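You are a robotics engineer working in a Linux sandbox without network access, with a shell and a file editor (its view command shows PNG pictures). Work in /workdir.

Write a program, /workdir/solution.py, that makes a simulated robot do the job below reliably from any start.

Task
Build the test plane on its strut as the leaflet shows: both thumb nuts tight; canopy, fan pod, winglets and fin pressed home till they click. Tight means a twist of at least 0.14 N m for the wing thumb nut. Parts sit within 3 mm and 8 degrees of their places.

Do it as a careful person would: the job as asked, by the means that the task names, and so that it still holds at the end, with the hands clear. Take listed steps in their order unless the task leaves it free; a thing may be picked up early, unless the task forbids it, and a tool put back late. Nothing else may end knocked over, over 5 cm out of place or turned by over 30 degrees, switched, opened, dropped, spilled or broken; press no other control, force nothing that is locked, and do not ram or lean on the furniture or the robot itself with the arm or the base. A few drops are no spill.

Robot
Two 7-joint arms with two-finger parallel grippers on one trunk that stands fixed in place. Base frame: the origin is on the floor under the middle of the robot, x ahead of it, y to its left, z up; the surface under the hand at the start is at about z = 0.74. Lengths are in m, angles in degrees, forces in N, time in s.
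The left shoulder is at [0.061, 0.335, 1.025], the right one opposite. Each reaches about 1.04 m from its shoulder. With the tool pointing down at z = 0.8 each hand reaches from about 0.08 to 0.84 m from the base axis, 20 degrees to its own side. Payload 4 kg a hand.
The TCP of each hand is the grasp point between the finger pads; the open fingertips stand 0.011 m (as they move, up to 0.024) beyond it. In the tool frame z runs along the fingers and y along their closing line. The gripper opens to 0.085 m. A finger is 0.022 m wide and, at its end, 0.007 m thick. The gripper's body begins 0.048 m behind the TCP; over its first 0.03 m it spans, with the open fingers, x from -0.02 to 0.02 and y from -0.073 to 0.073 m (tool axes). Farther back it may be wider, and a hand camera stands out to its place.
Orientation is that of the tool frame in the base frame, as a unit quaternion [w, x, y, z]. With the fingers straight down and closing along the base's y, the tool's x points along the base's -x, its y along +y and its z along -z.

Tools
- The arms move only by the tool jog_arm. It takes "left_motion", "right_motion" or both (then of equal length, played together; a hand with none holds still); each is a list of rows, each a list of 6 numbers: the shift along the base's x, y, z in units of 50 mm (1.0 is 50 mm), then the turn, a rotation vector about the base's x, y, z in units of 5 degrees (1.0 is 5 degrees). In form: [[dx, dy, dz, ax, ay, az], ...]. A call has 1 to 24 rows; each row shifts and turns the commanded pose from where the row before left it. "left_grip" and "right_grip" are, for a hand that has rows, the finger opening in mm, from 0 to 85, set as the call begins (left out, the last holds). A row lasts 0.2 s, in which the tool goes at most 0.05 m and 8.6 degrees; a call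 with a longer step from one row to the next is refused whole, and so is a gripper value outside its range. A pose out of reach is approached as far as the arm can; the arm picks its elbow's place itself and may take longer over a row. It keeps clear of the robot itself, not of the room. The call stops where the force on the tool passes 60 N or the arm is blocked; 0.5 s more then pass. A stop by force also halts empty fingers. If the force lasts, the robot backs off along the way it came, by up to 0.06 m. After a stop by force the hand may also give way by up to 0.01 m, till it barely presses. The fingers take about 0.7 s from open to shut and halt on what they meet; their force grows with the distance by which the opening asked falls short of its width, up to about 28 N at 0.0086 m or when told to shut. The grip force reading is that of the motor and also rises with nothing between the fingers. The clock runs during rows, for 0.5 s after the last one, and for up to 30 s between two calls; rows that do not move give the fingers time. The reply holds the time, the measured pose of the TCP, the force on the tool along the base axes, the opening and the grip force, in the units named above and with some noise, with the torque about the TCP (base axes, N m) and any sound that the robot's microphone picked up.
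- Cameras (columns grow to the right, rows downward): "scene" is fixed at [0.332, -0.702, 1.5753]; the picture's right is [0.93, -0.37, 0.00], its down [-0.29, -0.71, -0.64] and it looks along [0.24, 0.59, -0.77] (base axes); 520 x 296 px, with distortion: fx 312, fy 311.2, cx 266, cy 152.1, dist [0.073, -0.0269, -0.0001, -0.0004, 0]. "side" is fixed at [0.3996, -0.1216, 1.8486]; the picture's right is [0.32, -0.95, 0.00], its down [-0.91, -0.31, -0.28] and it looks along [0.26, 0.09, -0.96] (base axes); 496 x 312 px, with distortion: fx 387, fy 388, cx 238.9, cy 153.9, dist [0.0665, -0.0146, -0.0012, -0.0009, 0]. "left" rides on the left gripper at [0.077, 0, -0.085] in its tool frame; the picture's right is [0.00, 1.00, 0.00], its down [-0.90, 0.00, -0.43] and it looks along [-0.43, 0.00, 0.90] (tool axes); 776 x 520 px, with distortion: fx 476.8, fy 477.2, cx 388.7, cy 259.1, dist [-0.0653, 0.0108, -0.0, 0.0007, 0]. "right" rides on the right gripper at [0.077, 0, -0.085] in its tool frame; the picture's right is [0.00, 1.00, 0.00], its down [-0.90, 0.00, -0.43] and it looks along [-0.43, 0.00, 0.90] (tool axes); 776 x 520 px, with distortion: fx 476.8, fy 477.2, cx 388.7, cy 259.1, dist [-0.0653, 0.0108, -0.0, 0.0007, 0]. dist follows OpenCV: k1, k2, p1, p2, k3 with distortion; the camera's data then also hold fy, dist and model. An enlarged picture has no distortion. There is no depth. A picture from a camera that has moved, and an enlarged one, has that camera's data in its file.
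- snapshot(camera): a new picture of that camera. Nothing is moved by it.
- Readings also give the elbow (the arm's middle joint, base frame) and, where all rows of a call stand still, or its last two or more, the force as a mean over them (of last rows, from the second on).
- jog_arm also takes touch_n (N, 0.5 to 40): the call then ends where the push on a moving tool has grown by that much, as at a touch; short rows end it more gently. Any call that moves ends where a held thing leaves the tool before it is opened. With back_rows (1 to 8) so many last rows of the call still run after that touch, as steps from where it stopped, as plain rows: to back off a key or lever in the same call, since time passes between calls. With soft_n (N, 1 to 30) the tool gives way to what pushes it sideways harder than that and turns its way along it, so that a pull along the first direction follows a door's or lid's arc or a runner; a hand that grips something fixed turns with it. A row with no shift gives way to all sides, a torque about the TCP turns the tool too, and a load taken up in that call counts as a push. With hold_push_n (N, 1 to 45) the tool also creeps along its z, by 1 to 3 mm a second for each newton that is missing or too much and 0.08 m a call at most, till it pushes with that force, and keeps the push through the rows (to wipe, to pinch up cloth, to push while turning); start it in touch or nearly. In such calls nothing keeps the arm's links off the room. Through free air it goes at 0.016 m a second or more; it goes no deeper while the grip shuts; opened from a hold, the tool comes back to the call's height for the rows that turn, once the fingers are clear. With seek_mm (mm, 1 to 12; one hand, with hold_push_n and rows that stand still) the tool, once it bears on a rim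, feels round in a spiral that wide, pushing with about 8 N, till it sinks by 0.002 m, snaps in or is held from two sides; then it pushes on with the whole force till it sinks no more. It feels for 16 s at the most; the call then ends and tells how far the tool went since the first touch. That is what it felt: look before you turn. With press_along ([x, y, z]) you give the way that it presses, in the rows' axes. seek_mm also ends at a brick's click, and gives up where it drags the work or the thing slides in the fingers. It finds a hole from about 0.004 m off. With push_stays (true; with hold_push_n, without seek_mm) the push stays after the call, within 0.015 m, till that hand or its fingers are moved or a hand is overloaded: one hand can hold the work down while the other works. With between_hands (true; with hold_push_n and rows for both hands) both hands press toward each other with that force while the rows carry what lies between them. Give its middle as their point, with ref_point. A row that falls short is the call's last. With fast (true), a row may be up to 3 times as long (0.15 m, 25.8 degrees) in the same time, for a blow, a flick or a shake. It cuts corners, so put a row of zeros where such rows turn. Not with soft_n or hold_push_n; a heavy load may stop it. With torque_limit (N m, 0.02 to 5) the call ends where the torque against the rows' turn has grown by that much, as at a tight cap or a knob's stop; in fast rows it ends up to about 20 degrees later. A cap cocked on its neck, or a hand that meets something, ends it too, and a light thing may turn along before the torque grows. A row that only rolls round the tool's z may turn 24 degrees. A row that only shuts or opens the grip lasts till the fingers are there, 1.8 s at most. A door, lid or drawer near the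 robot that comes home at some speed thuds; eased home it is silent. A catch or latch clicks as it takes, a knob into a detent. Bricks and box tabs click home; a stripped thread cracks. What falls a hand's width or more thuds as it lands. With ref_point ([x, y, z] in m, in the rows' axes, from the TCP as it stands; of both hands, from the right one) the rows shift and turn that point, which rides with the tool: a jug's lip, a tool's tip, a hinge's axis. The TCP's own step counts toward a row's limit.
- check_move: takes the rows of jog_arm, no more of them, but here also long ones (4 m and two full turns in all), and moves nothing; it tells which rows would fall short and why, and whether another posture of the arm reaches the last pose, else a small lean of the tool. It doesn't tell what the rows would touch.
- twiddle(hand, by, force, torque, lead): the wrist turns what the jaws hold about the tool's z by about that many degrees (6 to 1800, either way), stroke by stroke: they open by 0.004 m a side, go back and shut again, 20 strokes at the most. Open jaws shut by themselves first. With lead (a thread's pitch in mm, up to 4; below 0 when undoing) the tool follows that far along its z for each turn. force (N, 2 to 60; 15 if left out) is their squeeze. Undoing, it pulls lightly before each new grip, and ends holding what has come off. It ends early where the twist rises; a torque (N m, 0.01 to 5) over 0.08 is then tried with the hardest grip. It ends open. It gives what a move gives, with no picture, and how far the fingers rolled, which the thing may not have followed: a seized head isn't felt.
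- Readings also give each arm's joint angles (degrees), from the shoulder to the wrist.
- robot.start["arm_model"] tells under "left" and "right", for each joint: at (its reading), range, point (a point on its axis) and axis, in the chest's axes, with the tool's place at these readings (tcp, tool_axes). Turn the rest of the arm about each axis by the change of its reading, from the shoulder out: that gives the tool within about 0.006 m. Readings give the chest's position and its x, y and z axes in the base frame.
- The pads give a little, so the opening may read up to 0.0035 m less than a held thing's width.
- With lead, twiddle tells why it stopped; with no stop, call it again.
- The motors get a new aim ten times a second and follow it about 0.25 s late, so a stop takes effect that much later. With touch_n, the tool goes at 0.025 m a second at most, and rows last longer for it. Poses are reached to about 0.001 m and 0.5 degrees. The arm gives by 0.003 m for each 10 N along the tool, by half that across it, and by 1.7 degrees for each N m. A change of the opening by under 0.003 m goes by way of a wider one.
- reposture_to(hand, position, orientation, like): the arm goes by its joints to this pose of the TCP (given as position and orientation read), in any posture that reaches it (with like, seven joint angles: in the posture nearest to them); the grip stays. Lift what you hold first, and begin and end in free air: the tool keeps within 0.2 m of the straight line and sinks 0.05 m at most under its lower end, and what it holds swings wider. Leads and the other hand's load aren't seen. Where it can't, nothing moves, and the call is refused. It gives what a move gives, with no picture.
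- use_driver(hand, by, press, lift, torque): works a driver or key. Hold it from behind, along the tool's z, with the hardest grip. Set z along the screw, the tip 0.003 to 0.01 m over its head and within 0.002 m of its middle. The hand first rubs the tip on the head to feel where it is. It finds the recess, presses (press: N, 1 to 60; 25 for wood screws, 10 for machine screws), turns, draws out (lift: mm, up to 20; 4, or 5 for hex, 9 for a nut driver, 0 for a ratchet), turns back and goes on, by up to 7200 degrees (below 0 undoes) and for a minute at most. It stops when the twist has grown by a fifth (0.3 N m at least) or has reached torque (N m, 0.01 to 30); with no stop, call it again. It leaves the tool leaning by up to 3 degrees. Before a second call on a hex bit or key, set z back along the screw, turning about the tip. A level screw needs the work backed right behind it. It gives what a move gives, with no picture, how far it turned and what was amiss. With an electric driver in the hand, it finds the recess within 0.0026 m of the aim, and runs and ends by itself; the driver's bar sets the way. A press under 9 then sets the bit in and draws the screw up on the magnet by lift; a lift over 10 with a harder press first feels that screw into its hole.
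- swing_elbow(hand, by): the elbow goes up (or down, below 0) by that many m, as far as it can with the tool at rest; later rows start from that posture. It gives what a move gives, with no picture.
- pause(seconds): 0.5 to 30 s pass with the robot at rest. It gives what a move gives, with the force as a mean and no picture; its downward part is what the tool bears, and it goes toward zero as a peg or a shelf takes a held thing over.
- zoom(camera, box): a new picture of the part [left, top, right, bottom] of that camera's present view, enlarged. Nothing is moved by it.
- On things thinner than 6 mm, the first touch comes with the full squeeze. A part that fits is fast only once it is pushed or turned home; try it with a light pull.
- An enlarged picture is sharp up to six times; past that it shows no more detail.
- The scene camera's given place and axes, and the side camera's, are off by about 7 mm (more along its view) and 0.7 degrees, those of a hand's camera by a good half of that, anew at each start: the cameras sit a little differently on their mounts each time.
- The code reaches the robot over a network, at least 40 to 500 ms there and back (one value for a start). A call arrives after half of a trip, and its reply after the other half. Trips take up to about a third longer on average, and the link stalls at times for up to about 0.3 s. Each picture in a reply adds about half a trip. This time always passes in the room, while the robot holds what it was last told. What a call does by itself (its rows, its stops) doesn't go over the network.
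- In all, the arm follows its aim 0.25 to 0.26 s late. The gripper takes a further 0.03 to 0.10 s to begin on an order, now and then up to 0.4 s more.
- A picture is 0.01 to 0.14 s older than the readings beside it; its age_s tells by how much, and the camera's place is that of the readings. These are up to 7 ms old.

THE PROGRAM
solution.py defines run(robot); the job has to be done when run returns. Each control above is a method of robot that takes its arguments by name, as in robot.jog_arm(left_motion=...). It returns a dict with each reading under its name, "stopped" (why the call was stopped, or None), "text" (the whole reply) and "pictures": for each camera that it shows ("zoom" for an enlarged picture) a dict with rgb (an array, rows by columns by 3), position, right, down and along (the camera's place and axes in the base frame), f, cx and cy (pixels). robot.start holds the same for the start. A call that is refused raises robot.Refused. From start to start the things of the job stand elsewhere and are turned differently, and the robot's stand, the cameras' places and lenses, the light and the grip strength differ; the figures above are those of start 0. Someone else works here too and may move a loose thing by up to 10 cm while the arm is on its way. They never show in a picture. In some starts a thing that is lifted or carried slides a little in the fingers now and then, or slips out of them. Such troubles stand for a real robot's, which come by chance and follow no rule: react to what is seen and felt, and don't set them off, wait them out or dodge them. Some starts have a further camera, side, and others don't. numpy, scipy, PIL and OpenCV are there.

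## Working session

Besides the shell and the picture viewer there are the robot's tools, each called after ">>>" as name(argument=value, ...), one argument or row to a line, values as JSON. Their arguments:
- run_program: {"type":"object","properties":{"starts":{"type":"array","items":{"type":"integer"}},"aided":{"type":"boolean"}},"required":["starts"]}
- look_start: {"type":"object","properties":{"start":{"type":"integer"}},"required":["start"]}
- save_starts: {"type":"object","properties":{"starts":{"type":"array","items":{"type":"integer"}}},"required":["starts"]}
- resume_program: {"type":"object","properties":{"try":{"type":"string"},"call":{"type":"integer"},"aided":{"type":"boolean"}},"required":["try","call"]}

Start 0 reads:
t: 0.0
left_position: [0.5364, 0.0876, 1.0224]
left_orientation: [0.0, -0.001, 1.0, 0.0]
left_ft_force: [0.1, -0.4, 0.3]
left_moment: [0.01, 0.0, -0.01]
left_grip_width: 0.0852
left_grasp_force: 0.1
left_joint angles: [11.9, 35.2, -29.0, 66.0, 16.3, 82.6, 141.5]
left_elbow: [0.2973, 0.2878, 1.3688]
right_position: [0.4522, -0.3787, 1.1113]
right_orientation: [0.001, -0.001, 1.0, 0.0]
right_ft_force: [0.2, 0.5, 0.2]
right_moment: [0.01, 0.0, -0.01]
right_grip_width: 0.0855
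right_grasp_force: 0.0
right_joint angles: [46.8, 23.2, 81.7, 83.7, -22.9, 92.5, -146.9]
right_elbow: [0.1854, -0.2117, 1.4104]
chest position: [0.0001, 0.0001, 1.0247]
chest axes: [[1.0, 0.0004, 0.0], [-0.0004, 1.0, 0.0], [0.0, 0.0, 1.0]]
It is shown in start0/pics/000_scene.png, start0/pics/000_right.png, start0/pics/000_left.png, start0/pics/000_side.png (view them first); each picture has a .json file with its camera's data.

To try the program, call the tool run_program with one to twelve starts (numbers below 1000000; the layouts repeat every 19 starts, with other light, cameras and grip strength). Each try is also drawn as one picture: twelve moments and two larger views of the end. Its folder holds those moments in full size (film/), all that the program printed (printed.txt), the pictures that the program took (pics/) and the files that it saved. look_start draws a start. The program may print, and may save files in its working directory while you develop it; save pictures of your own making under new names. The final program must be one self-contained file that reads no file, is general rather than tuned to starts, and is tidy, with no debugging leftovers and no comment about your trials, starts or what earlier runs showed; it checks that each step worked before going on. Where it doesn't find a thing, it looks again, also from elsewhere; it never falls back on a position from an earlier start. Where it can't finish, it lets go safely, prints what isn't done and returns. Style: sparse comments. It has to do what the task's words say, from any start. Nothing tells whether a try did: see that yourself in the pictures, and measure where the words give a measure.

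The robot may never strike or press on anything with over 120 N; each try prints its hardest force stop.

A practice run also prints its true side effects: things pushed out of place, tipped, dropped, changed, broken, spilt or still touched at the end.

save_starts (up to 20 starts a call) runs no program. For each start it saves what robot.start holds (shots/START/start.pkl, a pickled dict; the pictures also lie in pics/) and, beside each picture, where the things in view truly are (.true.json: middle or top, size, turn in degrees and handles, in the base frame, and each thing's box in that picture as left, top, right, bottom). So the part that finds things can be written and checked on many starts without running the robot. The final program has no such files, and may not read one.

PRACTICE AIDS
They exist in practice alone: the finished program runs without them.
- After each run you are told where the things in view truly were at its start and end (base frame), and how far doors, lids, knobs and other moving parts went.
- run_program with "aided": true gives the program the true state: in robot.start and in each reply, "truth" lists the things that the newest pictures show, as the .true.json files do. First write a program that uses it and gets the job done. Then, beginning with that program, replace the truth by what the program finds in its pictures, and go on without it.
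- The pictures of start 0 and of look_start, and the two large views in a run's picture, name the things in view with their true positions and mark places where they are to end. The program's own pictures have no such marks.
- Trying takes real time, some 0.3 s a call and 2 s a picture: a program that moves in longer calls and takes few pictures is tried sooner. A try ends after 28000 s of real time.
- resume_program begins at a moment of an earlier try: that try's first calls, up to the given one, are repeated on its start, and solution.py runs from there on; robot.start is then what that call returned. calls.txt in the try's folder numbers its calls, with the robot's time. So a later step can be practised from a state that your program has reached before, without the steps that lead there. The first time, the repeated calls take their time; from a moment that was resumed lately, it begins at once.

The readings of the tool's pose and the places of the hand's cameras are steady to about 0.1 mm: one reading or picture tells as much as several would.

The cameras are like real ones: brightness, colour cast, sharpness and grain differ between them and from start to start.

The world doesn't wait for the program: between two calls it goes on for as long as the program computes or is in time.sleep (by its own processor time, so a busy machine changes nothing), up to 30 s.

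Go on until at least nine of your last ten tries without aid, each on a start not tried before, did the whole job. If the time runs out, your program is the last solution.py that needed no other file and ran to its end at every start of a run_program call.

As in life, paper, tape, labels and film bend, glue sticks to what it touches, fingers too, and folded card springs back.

```bash
cd /workdir; ls -laR . | head -50; cat start0/pics/*.json; nproc; free -g; python3 -V
```

```text
.:
total 16
drwxr-xr-x  4 agent agent 4096 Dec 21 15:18 .
drwxr-xr-x 22 root  root  4096 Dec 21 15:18 ..
drwxr-xr-x  2 agent agent 4096 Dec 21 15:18 pics
drwxr-xr-x  3 agent agent 4096 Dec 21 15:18 start0

./pics:
total 8
drwxr-xr-x 2 agent agent 4096 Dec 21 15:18 .
drwxr-xr-x 4 agent agent 4096 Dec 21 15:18 ..

./start0:
total 12
drwxr-xr-x 3 agent agent 4096 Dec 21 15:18 .
drwxr-xr-x 4 agent agent 4096 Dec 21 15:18 ..
drwxr-xr-x 2 agent agent 4096 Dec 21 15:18 pics

./start0/pics:
total 1320
drwxr-xr-x 2 agent agent   4096 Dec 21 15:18 .
drwxr-xr-x 3 agent agent   4096 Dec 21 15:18 ..
-rw-r--r-- 1 agent agent    270 Jan  1  1970 000_left.json
-rw-r--r-- 1 agent agent 450807 Jan  1  1970 000_left.png
-rw-r--r-- 1 agent agent    273 Jan  1  1970 000_right.json
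-rw-r--r-- 1 agent agent 443293 Jan  1  1970 000_right.png
-rw-r--r-- 1 agent agent    275 Jan  1  1970 000_scene.json
-rw-r--r-- 1 agent agent 203886 Jan  1  1970 000_scene.png
-rw-r--r-- 1 agent agent    278 Jan  1  1970 000_side.json
-rw-r--r-- 1 agent agent 220419 Jan  1  1970 000_side.png
{"position": [0.4588, 0.0876, 1.1066], "right": [-0.0012, 1.0, 0.0001], "down": [0.9032, 0.001, 0.4292], "along": [0.4292, 0.0006, -0.9032], "f": 476.8, "cx": 388.7, "cy": 259.1, "fy": 477.2, "dist": [-0.0653, 0.0108, -0.0, 0.0007, 0], "model": "radial", "age_s": 0.137}{"position": [0.3757, -0.3785, 1.1954], "right": [-0.0018, 1.0, -0.0005], "down": [0.9028, 0.0019, 0.4302], "along": [0.4302, 0.0004, -0.9028], "f": 476.8, "cx": 388.7, "cy": 259.1, "fy": 477.2, "dist": [-0.0653, 0.0108, -0.0, 0.0007, 0], "model": "radial", "age_s": 0.119}{"position": [0.332, -0.702, 1.5753], "right": [0.9278, -0.373, 0.0], "down": [-0.2871, -0.7141, -0.6384], "along": [0.2381, 0.5924, -0.7697], "f": 312.0, "cx": 266.0, "cy": 152.1, "fy": 311.2, "dist": [0.073, -0.0269, -0.0001, -0.0004, 0], "model": "radial", "age_s": 0.108}{"position": [0.3996, -0.1216, 1.8486], "right": [0.3228, -0.9465, 0.0], "down": [-0.9092, -0.3101, -0.278], "along": [0.2631, 0.0897, -0.9606], "f": 387.0, "cx": 238.9, "cy": 153.9, "fy": 388.0, "dist": [0.0665, -0.0146, -0.0012, -0.0009, 0], "model": "radial", "age_s": 0.137}2
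               total        used        free      shared  buff/cache   available
Mem:               3           0           3           0           0           3
Swap:              0           0           0
Python 3.13.15
```

View /workdir/start0/pics/000_scene.png

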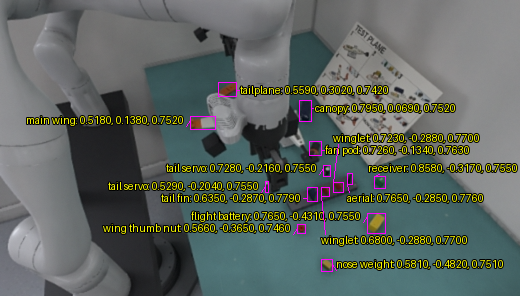

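View /workdir/start0/pics/000_right.png

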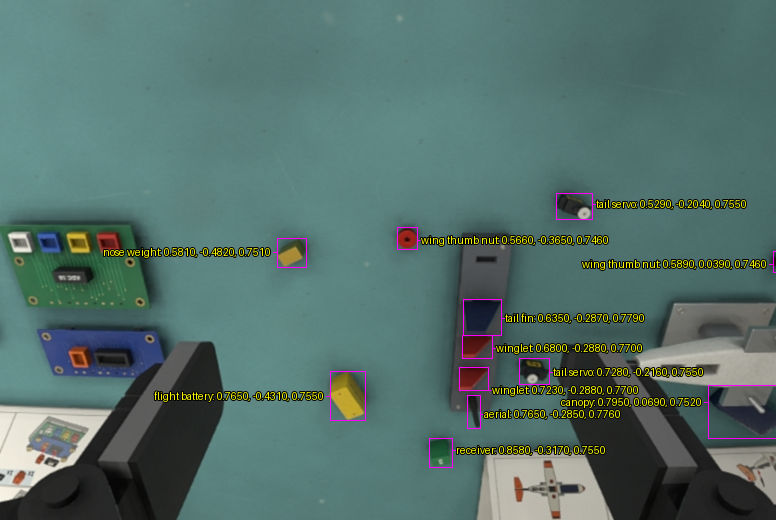

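View /workdir/start0/pics/000_left.png

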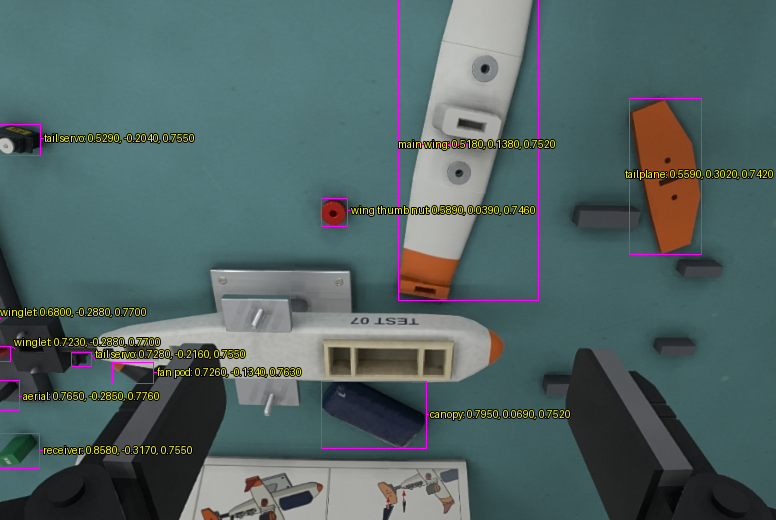

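View /workdir/start0/pics/000_side.png

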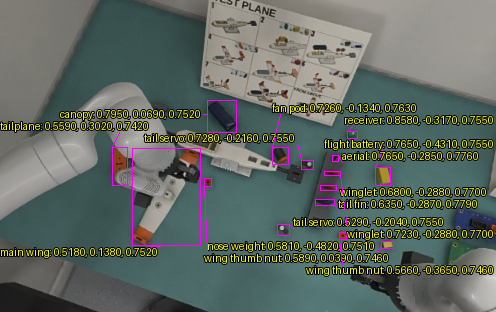

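>>> save_starts(
  starts=[0,1,2,3,4,5,6,7,8,9,10,11,12,13,14,15,16,17,18],
)

```text
shots/0: start.pkl, pics/000_scene.true.json, pics/000_right.true.json, pics/000_left.true.json, pics/000_side.true.json
shots/1: start.pkl, pics/000_scene.true.json, pics/000_right.true.json, pics/000_left.true.json, pics/000_side.true.json
shots/2: start.pkl, pics/000_scene.true.json, pics/000_right.true.json, pics/000_left.true.json, pics/000_side.true.json
shots/3: start.pkl, pics/000_scene.true.json, pics/000_right.true.json, pics/000_left.true.json, pics/000_side.true.json
shots/4: start.pkl, pics/000_scene.true.json, pics/000_right.true.json, pics/000_left.true.json, pics/000_side.true.json
shots/5: start.pkl, pics/000_scene.true.json, pics/000_right.true.json, pics/000_left.true.json, pics/000_side.true.json
shots/6: start.pkl, pics/000_scene.true.json, pics/000_right.true.json, pics/000_left.true.json, pics/000_side.true.json
shots/7: start.pkl, pics/000_scene.true.json, pics/000_right.true.json, pics/000_left.true.json, pics/000_side.true.json
shots/8: start.pkl, pics/000_scene.true.json, pics/000_right.true.json, pics/000_left.true.json, pics/000_side.true.json
shots/9: start.pkl, pics/000_scene.true.json, pics/000_right.true.json, pics/000_left.true.json, pics/000_side.true.json
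shots/10: start.pkl, pics/000_scene.true.json, pics/000_right.true.json, pics/000_left.true.json, pics/000_side.true.json
shots/11: start.pkl, pics/000_scene.true.json, pics/000_right.true.json, pics/000_left.true.json, pics/000_side.true.json
shots/12: start.pkl, pics/000_scene.true.json, pics/000_right.true.json, pics/000_left.true.json, pics/000_side.true.json
shots/13: start.pkl, pics/000_scene.true.json, pics/000_right.true.json, pics/000_left.true.json, pics/000_side.true.json
shots/14: start.pkl, pics/000_scene.true.json, pics/000_right.true.json, pics/000_left.true.json, pics/000_side.true.json
shots/15: start.pkl, pics/000_scene.true.json, pics/000_right.true.json, pics/000_left.true.json, pics/000_side.true.json
shots/16: start.pkl, pics/000_scene.true.json, pics/000_right.true.json, pics/000_left.true.json, pics/000_side.true.json
shots/17: start.pkl, pics/000_scene.true.json, pics/000_right.true.json, pics/000_left.true.json, pics/000_side.true.json
shots/18: start.pkl, pics/000_scene.true.json, pics/000_right.true.json, pics/000_left.true.json, pics/000_side.true.json
```

>>> look_start(
  start=1,
)

```text
t: 0.0
left_position: [0.4288, 0.1669, 1.0742]
left_orientation: [0.001, -0.001, 1.0, -0.001]
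left_ft_force: [-0.3, -0.3, 0.6]
left_moment: [-0.01, -0.02, 0.03]
left_grip_width: 0.0852
left_grasp_force: 0.0
left_joint angles: [-17.1, 21.9, -59.3, 85.3, 18.8, 83.4, 137.4]
left_elbow: [0.2014, 0.3814, 1.4187]
right_position: [0.4564, -0.2959, 1.0528]
right_orientation: [0.001, 0.0, 1.0, 0.0]
right_ft_force: [0.3, -0.1, -0.1]
right_moment: [-0.03, 0.02, 0.01]
right_grip_width: 0.0853
right_grasp_force: 0.0
right_joint angles: [131.9, -45.3, 79.1, 92.4, 44.6, 96.0, 128.7]
right_elbow: [0.2629, -0.5447, 1.3272]
chest position: [0.0001, 0.0002, 1.0249]
chest axes: [[1.0, 0.0004, 0.0], [-0.0004, 1.0, 0.0], [0.0, 0.0, 1.0]]
pictures: runs/002_start1/pics/000_scene.png, runs/002_start1/pics/000_right.png, runs/002_start1/pics/000_left.png, runs/002_start1/pics/000_side.png
```

```bash
cd /workdir; ls shots/0 shots/0/pics; for c in scene right left side; do echo $c; cat shots/0/pics/000_$c.true.json; echo; done; python3 -c "
import pickle
d=pickle.load(open('shots/0/start.pkl','rb'))
for k,v in d.items():
    if k=='pictures':
        for c,p in v.items(): print(c,{a:(b if a!='rgb' else b.shape) for a,b in p.items()})
    else: print(k,v)
"
```

```text
shots/0:
pics
start.pkl

shots/0/pics:
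000_left.json
000_left.png
000_left.true.json
000_right.json
000_right.png
000_right.true.json
000_scene.json
000_scene.png
000_scene.true.json
000_side.json
000_side.png
000_side.true.json
scene
{"time_s": 0.0, "things": [{"name": "nose weight", "centre": [0.581, -0.482, 0.751], "size": [0.014, 0.022, 0.022], "yaw": 27.0, "tilt": 0, "foot_top_z": [0.74, 0.762], "box": [321, 259, 332, 271]}, {"name": "flight battery", "centre": [0.765, -0.431, 0.755], "size": [0.044, 0.023, 0.03], "yaw": -153.0, "tilt": 0, "foot_top_z": [0.74, 0.77], "box": [367, 213, 385, 233]}, {"name": "receiver", "centre": [0.858, -0.317, 0.755], "size": [0.014, 0.024, 0.03], "yaw": -164.0, "tilt": 0, "foot_top_z": [0.74, 0.77], "box": [374, 176, 385, 188]}, {"name": "tail servo", "centre": [0.728, -0.216, 0.755], "size": [0.032, 0.012, 0.03], "yaw": 81.0, "tilt": 0, "foot_top_z": [0.74, 0.77], "box": [323, 165, 330, 176]}, {"name": "tail servo", "centre": [0.529, -0.204, 0.755], "size": [0.032, 0.012, 0.03], "yaw": -107.0, "tilt": 0, "foot_top_z": [0.74, 0.77], "box": [265, 181, 268, 192]}, {"name": "main wing", "centre": [0.518, 0.138, 0.752], "size": [0.058, 0.294, 0.023], "yaw": -100.0, "tilt": 0, "foot_top_z": [0.74, 0.763], "box": [190, 116, 215, 129]}, {"name": "tailplane", "centre": [0.559, 0.302, 0.742], "size": [0.04, 0.124, 0.005], "yaw": -66.0, "tilt": 0, "foot_top_z": [0.74, 0.745], "box": [218, 82, 236, 96]}, {"name": "aerial", "centre": [0.765, -0.285, 0.776], "size": [0.01, 0.01, 0.056], "yaw": -90.0, "tilt": 0, "foot_top_z": [0.748, 0.804], "box": [347, 173, 352, 184]}, {"name": "canopy", "centre": [0.795, 0.069, 0.752], "size": [0.101, 0.039, 0.024], "yaw": -122.0, "tilt": 0, "foot_top_z": [0.74, 0.763], "box": [299, 100, 311, 121]}, {"name": "fan pod", "centre": [0.726, -0.134, 0.763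], "size": [0.04, 0.03, 0.046], "yaw": 46.0, "tilt": 0, "foot_top_z": [0.74, 0.786], "box": [309, 141, 321, 155]}, {"name": "tail fin", "centre": [0.635, -0.287, 0.779], "size": [0.044, 0.004, 0.069], "yaw": -90.0, "tilt": 0, "foot_top_z": [0.745, 0.814], "box": [307, 187, 317, 201]}, {"name": "wing thumb nut", "centre": [0.589, 0.039, 0.746], "size": [0.02, 0.02, 0.012], "yaw": 69.0, "tilt": 0, "foot_top_z": [0.74, 0.752]}, {"name": "wing thumb nut", "centre": [0.566, -0.365, 0.746], "size": [0.02, 0.02, 0.012], "yaw": -115.0, "tilt": 0, "foot_top_z": [0.74, 0.752], "box": [297, 224, 305, 233]}, {"name": "winglet", "centre": [0.68, -0.288, 0.77], "size": [0.037, 0.004, 0.039], "yaw": -90.0, "tilt": 0, "foot_top_z": [0.751, 0.79], "box": [321, 187, 329, 196]}, {"name": "winglet", "centre": [0.723, -0.288, 0.77], "size": [0.037, 0.004, 0.039], "yaw": -90.0, "tilt": 0, "foot_top_z": [0.751, 0.79], "box": [333, 182, 343, 192]}]}
right
{"time_s": 0.0, "things": [{"name": "nose weight", "centre": [0.581, -0.482, 0.751], "size": [0.014, 0.022, 0.022], "yaw": 27.0, "tilt": 0, "foot_top_z": [0.74, 0.762], "box": [277, 238, 306, 267]}, {"name": "flight battery", "centre": [0.765, -0.431, 0.755], "size": [0.044, 0.023, 0.03], "yaw": -153.0, "tilt": 0, "foot_top_z": [0.74, 0.77], "box": [330, 371, 365, 420]}, {"name": "receiver", "centre": [0.858, -0.317, 0.755], "size": [0.014, 0.024, 0.03], "yaw": -164.0, "tilt": 0, "foot_top_z": [0.74, 0.77], "box": [429, 438, 452, 467]}, {"name": "tail servo", "centre": [0.728, -0.216, 0.755], "size": [0.032, 0.012, 0.03], "yaw": 81.0, "tilt": 0, "foot_top_z": [0.74, 0.77], "box": [519, 358, 549, 384]}, {"name": "tail servo", "centre": [0.529, -0.204, 0.755], "size": [0.032, 0.012, 0.03], "yaw": -107.0, "tilt": 0, "foot_top_z": [0.74, 0.77], "box":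 [556, 193, 592, 219]}, {"name": "main wing", "centre": [0.518, 0.138, 0.752], "size": [0.058, 0.294, 0.023], "yaw": -100.0, "tilt": 0, "foot_top_z": [0.74, 0.763]}, {"name": "tailplane", "centre": [0.559, 0.302, 0.742], "size": [0.04, 0.124, 0.005], "yaw": -66.0, "tilt": 0, "foot_top_z": [0.74, 0.745]}, {"name": "aerial", "centre": [0.765, -0.285, 0.776], "size": [0.01, 0.01, 0.056], "yaw": -90.0, "tilt": 0, "foot_top_z": [0.748, 0.804], "box": [467, 395, 480, 428]}, {"name": "canopy", "centre": [0.795, 0.069, 0.752], "size": [0.101, 0.039, 0.024], "yaw": -122.0, "tilt": 0, "foot_top_z": [0.74, 0.763], "box": [708, 385, 785, 438]}, {"name": "fan pod", "centre": [0.726, -0.134, 0.763], "size": [0.04, 0.03, 0.046], "yaw": 46.0, "tilt": 0, "foot_top_z": [0.74, 0.786]}, {"name": "tail fin", "centre": [0.635, -0.287, 0.779], "size": [0.044, 0.004, 0.069], "yaw": -90.0, "tilt": 0, "foot_top_z": [0.745, 0.814], "box": [463, 299, 501, 335]}, {"name": "wing thumb nut", "centre": [0.589, 0.039, 0.746], "size": [0.02, 0.02, 0.012], "yaw": 69.0, "tilt": 0, "foot_top_z": [0.74, 0.752], "box": [773, 251, 788, 272]}, {"name": "wing thumb nut", "centre": [0.566, -0.365, 0.746], "size": [0.02, 0.02, 0.012], "yaw": -115.0, "tilt": 0, "foot_top_z": [0.74, 0.752], "box": [397, 227, 417, 249]}, {"name": "winglet", "centre": [0.68, -0.288, 0.77], "size": [0.037, 0.004, 0.039], "yaw": -90.0, "tilt": 0, "foot_top_z": [0.751, 0.79], "box": [462, 335, 492, 358]}, {"name": "winglet", "centre": [0.723, -0.288, 0.77], "size": [0.037, 0.004, 0.039], "yaw": -90.0, "tilt": 0, "foot_top_z": [0.751, 0.79], "box": [459, 367, 488, 390]}]}
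left
{"time_s": 0.0, "things": [{"name": "nose weight", "centre": [0.581, -0.482, 0.751], "size": [0.014, 0.022, 0.022], "yaw": 27.0, "tilt": 0, "foot_top_z": [0.74, 0.762]}, {"name": "flight battery", "centre": [0.765, -0.431, 0.755], "size": [0.044, 0.023, 0.03], "yaw": -153.0, "tilt": 0, "foot_top_z": [0.74, 0.77]}, {"name": "receiver", "centre": [0.858, -0.317, 0.755], "size": [0.014, 0.024, 0.03], "yaw": -164.0, "tilt": 0, "foot_top_z": [0.74, 0.77], "box": [-5, 433, 39, 468]}, {"name": "tail servo", "centre": [0.728, -0.216, 0.755], "size": [0.032, 0.012, 0.03], "yaw": 81.0, "tilt": 0, "foot_top_z": [0.74, 0.77], "box": [71, 352, 91, 366]}, {"name": "tail servo", "centre": [0.529, -0.204, 0.755], "size": [0.032, 0.012, 0.03], "yaw": -107.0, "tilt": 0, "foot_top_z": [0.74, 0.77], "box": [-8, 124, 40, 155]}, {"name": "main wing", "centre": [0.518, 0.138, 0.752], "size": [0.058, 0.294, 0.023], "yaw": -100.0, "tilt": 0, "foot_top_z": [0.74, 0.763], "box": [398, -14, 538, 300]}, {"name": "tailplane", "centre": [0.559, 0.302, 0.742], "size": [0.04, 0.124, 0.005], "yaw": -66.0, "tilt": 0, "foot_top_z": [0.74, 0.745], "box": [629, 98, 701, 254]}, {"name": "aerial", "centre": [0.765, -0.285, 0.776], "size": [0.01, 0.01, 0.056], "yaw": -90.0, "tilt": 0, "foot_top_z": [0.748, 0.804], "box": [-8, 380, 19, 410]}, {"name": "canopy", "centre": [0.795, 0.069, 0.752], "size": [0.101, 0.039, 0.024], "yaw": -122.0, "tilt": 0, "foot_top_z": [0.74, 0.763], "box": [321, 381, 426, 448]}, {"name": "fan pod", "centre": [0.726, -0.134, 0.763], "size": [0.04, 0.03, 0.046], "yaw": 46.0, "tilt": 0, "foot_top_z": [0.74, 0.786], "box": [112, 362, 153, 383]}, {"name": "tail fin", "centre": [0.635, -0.287, 0.779], "size": [0.044, 0.004, 0.069], "yaw": -90.0, "tilt": 0, "foot_top_z": [0.745, 0.814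]}, {"name": "wing thumb nut", "centre": [0.589, 0.039, 0.746], "size": [0.02, 0.02, 0.012], "yaw": 69.0, "tilt": 0, "foot_top_z": [0.74, 0.752], "box": [321, 198, 347, 226]}, {"name": "wing thumb nut", "centre": [0.566, -0.365, 0.746], "size": [0.02, 0.02, 0.012], "yaw": -115.0, "tilt": 0, "foot_top_z": [0.74, 0.752]}, {"name": "winglet", "centre": [0.68, -0.288, 0.77], "size": [0.037, 0.004, 0.039], "yaw": -90.0, "tilt": 0, "foot_top_z": [0.751, 0.79], "box": [-9, 308, -3, 315]}, {"name": "winglet", "centre": [0.723, -0.288, 0.77], "size": [0.037, 0.004, 0.039], "yaw": -90.0, "tilt": 0, "foot_top_z": [0.751, 0.79], "box": [-8, 346, 10, 361]}]}
side
{"time_s": 0.0, "things": [{"name": "nose weight", "centre": [0.581, -0.482, 0.751], "size": [0.014, 0.022, 0.022], "yaw": 27.0, "tilt": 0, "foot_top_z": [0.74, 0.762], "box": [381, 241, 393, 248]}, {"name": "flight battery", "centre": [0.765, -0.431, 0.755], "size": [0.044, 0.023, 0.03], "yaw": -153.0, "tilt": 0, "foot_top_z": [0.74, 0.77], "box": [375, 167, 390, 185]}, {"name": "receiver", "centre": [0.858, -0.317, 0.755], "size": [0.014, 0.024, 0.03], "yaw": -164.0, "tilt": 0, "foot_top_z": [0.74, 0.77], "box": [347, 131, 357, 138]}, {"name": "tail servo", "centre": [0.728, -0.216, 0.755], "size": [0.032, 0.012, 0.03], "yaw": 81.0, "tilt": 0, "foot_top_z": [0.74, 0.77], "box": [301, 160, 313, 169]}, {"name": "tail servo", "centre": [0.529, -0.204, 0.755], "size": [0.032, 0.012, 0.03], "yaw": -107.0, "tilt": 0, "foot_top_z": [0.74, 0.77], "box": [277, 224, 289, 235]}, {"name": "main wing", "centre": [0.518, 0.138, 0.752], "size": [0.058, 0.294, 0.023], "yaw": -100.0, "tilt": 0, "foot_top_z": [0.74, 0.763], "box": [132, 148, 200, 245]}, {"name": "tailplane", "centre": [0.559, 0.302, 0.742], "size": [0.04, 0.124, 0.005], "yaw":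 -66.0, "tilt": 0, "foot_top_z": [0.74, 0.745], "box": [112, 147, 127, 185]}, {"name": "aerial", "centre": [0.765, -0.285, 0.776], "size": [0.01, 0.01, 0.056], "yaw": -90.0, "tilt": 0, "foot_top_z": [0.748, 0.804], "box": [332, 155, 338, 161]}, {"name": "canopy", "centre": [0.795, 0.069, 0.752], "size": [0.101, 0.039, 0.024], "yaw": -122.0, "tilt": 0, "foot_top_z": [0.74, 0.763], "box": [207, 100, 236, 132]}, {"name": "fan pod", "centre": [0.726, -0.134, 0.763], "size": [0.04, 0.03, 0.046], "yaw": 46.0, "tilt": 0, "foot_top_z": [0.74, 0.786], "box": [272, 147, 288, 164]}, {"name": "tail fin", "centre": [0.635, -0.287, 0.779], "size": [0.044, 0.004, 0.069], "yaw": -90.0, "tilt": 0, "foot_top_z": [0.745, 0.814], "box": [315, 199, 334, 205]}, {"name": "wing thumb nut", "centre": [0.589, 0.039, 0.746], "size": [0.02, 0.02, 0.012], "yaw": 69.0, "tilt": 0, "foot_top_z": [0.74, 0.752], "box": [204, 178, 211, 186]}, {"name": "wing thumb nut", "centre": [0.566, -0.365, 0.746], "size": [0.02, 0.02, 0.012], "yaw": -115.0, "tilt": 0, "foot_top_z": [0.74, 0.752], "box": [339, 232, 346, 239]}, {"name": "winglet", "centre": [0.68, -0.288, 0.77], "size": [0.037, 0.004, 0.039], "yaw": -90.0, "tilt": 0, "foot_top_z": [0.751, 0.79], "box": [320, 185, 336, 190]}, {"name": "winglet", "centre": [0.723, -0.288, 0.77], "size": [0.037, 0.004, 0.039], "yaw": -90.0, "tilt": 0, "foot_top_z": [0.751, 0.79], "box": [324, 171, 340, 175]}]}
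stopped None
text t: 0.0
left_position: [0.5364, 0.0876, 1.0224]
left_orientation: [0.0, -0.001, 1.0, 0.0]
left_ft_force: [0.1, -0.4, 0.3]
left_moment: [0.01, 0.0, -0.01]
left_grip_width: 0.0852
left_grasp_force: 0.1
left_joint angles: [11.9, 35.2, -29.0, 66.0, 16.3, 82.6, 141.5]
left_elbow: [0.2973, 0.2878, 1.3688]
right_position: [0.4522, -0.3787, 1.1113]
right_orientation: [0.001, -0.001, 1.0, 0.0]
right_ft_force: [0.2, 0.5, 0.2]
right_moment: [0.01, 0.0, -0.01]
right_grip_width: 0.0855
right_grasp_force: 0.0
right_joint angles: [46.8, 23.2, 81.7, 83.7, -22.9, 92.5, -146.9]
right_elbow: [0.1854, -0.2117, 1.4104]
chest position: [0.0001, 0.0001, 1.0247]
chest axes: [[1.0, 0.0004, 0.0], [-0.0004, 1.0, 0.0], [0.0, 0.0, 1.0]]
t 0.0
left_position [0.5364, 0.0876, 1.0224]
left_orientation [0.0, -0.001, 1.0, 0.0]
left_ft_force [0.1, -0.4, 0.3]
left_moment [0.01, 0.0, -0.01]
left_grip_width 0.0852
left_grasp_force 0.1
left_joint angles [11.9, 35.2, -29.0, 66.0, 16.3, 82.6, 141.5]
left_elbow [0.2973, 0.2878, 1.3688]
right_position [0.4522, -0.3787, 1.1113]
right_orientation [0.001, -0.001, 1.0, 0.0]
right_ft_force [0.2, 0.5, 0.2]
right_moment [0.01, 0.0, -0.01]
right_grip_width 0.0855
right_grasp_force 0.0
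right_joint angles [46.8, 23.2, 81.7, 83.7, -22.9, 92.5, -146.9]
right_elbow [0.1854, -0.2117, 1.4104]
chest position [0.0001, 0.0001, 1.0247]
chest axes [[1.0, 0.0004, 0.0], [-0.0004, 1.0, 0.0], [0.0, 0.0, 1.0]]
scene {'position': array([ 0.332 , -0.702 ,  1.5753]), 'right': array([ 0.9278, -0.373 ,  0.    ]), 'down': array([-0.2871, -0.7141, -0.6384]), 'along': array([ 0.2381,  0.5924, -0.7697]), 'f': 312.0, 'cx': 266.0, 'cy': 152.1, 'fy': 311.2, 'dist': array([ 0.073 , -0.0269, -0.0001, -0.0004,  0.    ]), 'model': 'radial', 'age_s': 0.108, 'rgb': (296, 520, 3)}
right {'position': array([ 0.3757, -0.3785,  1.1954]), 'right': array([-1.8e-03,  1.0e+00, -5.0e-04]), 'down': array([0.9028, 0.0019, 0.4302]), 'along': array([ 4.302e-01,  4.000e-04, -9.028e-01]), 'f': 476.8, 'cx': 388.7, 'cy': 259.1, 'fy': 477.2, 'dist': array([-0.0653,  0.0108, -0.    ,  0.0007,  0.    ]), 'model': 'radial', 'age_s': 0.119, 'rgb': (520, 776, 3)}
left {'position': array([0.4588, 0.0876, 1.1066]), 'right': array([-1.2e-03,  1.0e+00,  1.0e-04]), 'down': array([0.9032, 0.001 , 0.4292]), 'along': array([ 4.292e-01,  6.000e-04, -9.032e-01]), 'f': 476.8, 'cx': 388.7, 'cy': 259.1, 'fy': 477.2, 'dist': array([-0.0653,  0.0108, -0.    ,  0.0007,  0.    ]), 'model': 'radial', 'age_s': 0.137, 'rgb': (520, 776, 3)}
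side {'position': array([ 0.3996, -0.1216,  1.8486]), 'right': array([ 0.3228, -0.9465,  0.    ]), 'down': array([-0.9092, -0.3101, -0.278 ]), 'along': array([ 0.2631,  0.0897, -0.9606]), 'f': 387.0, 'cx': 238.9, 'cy': 153.9, 'fy': 388.0, 'dist': array([ 0.0665, -0.0146, -0.0012, -0.0009,  0.    ]), 'model': 'radial', 'age_s': 0.137, 'rgb': (312, 496, 3)}
arm_model {'left': {'at': [11.94, 35.19, -28.98, 66.01, 16.35, 82.63, 141.52], 'range': [[-175.0, 175.0], [-126.0, 126.0], [-175.0, 175.0], [2.0, 145.0], [-175.0, 175.0], [-117.0, 117.0], [-175.0, 175.0]], 'point': [[0.06, 0.33, -0.1284], [0.0611, 0.3353, 0.0], [0.181, 0.3164, 0.1719], [0.296, 0.2864, 0.3457], [0.4543, 0.1529, 0.3207], [0.5364, 0.0874, 0.3071], [0.5363, 0.0873, 0.1396]], 'axis': [[0.0, 0.0, -1.0], [0.207, 0.9783, 0.0], [0.5638, -0.1193, 0.8173], [0.5684, 0.7739, -0.2792], [0.7767, -0.6167, -0.1283], [0.6218, 0.7832, 0.0], [0.0, 0.0, -1.0]], 'slides': [False, False, False, False, False, False, False], 'tcp': [0.5363, 0.0873, -0.0024], 'tool_axes': [[-1.0, -0.0005, 0.0], [-0.0005, 1.0, 0.0], [0.0, 0.0, -1.0]]}, 'right': {'at': [46.82, 23.17, 81.7, 83.69, -22.94, 92.49, -146.85], 'range': [[-175.0, 175.0], [-126.0, 126.0], [-175.0, 175.0], [2.0, 145.0], [-175.0, 175.0], [-117.0, 117.0], [-175.0, 175.0]], 'point': [[0.06, -0.33, -0.1284], [0.0639, -0.3337, 0.0], [0.1252, -0.2777, 0.1934], [0.1851, -0.2125, 0.3844], [0.3629, -0.3213, 0.3912], [0.4517, -0.3789, 0.3959], [0.4519, -0.3789, 0.2284]], 'axis': [[0.0, 0.0, 1.0], [-0.7292, 0.6843, 0.0], [-0.2692, -0.2868, -0.9194], [0.5173, 0.7622, -0.3893], [-0.837, 0.5453, -0.0446], [0.5459, 0.8379, 0.0], [-0.001, 0.0006, 1.0]], 'slides': [False, False, False, False, False, False, False], 'tcp': [0.4521, -0.379, 0.0864], 'tool_axes': [[-1.0, -0.0011, -0.001], [-0.0011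, 1.0, -0.0006], [0.001, -0.0006, -1.0]]}}
```

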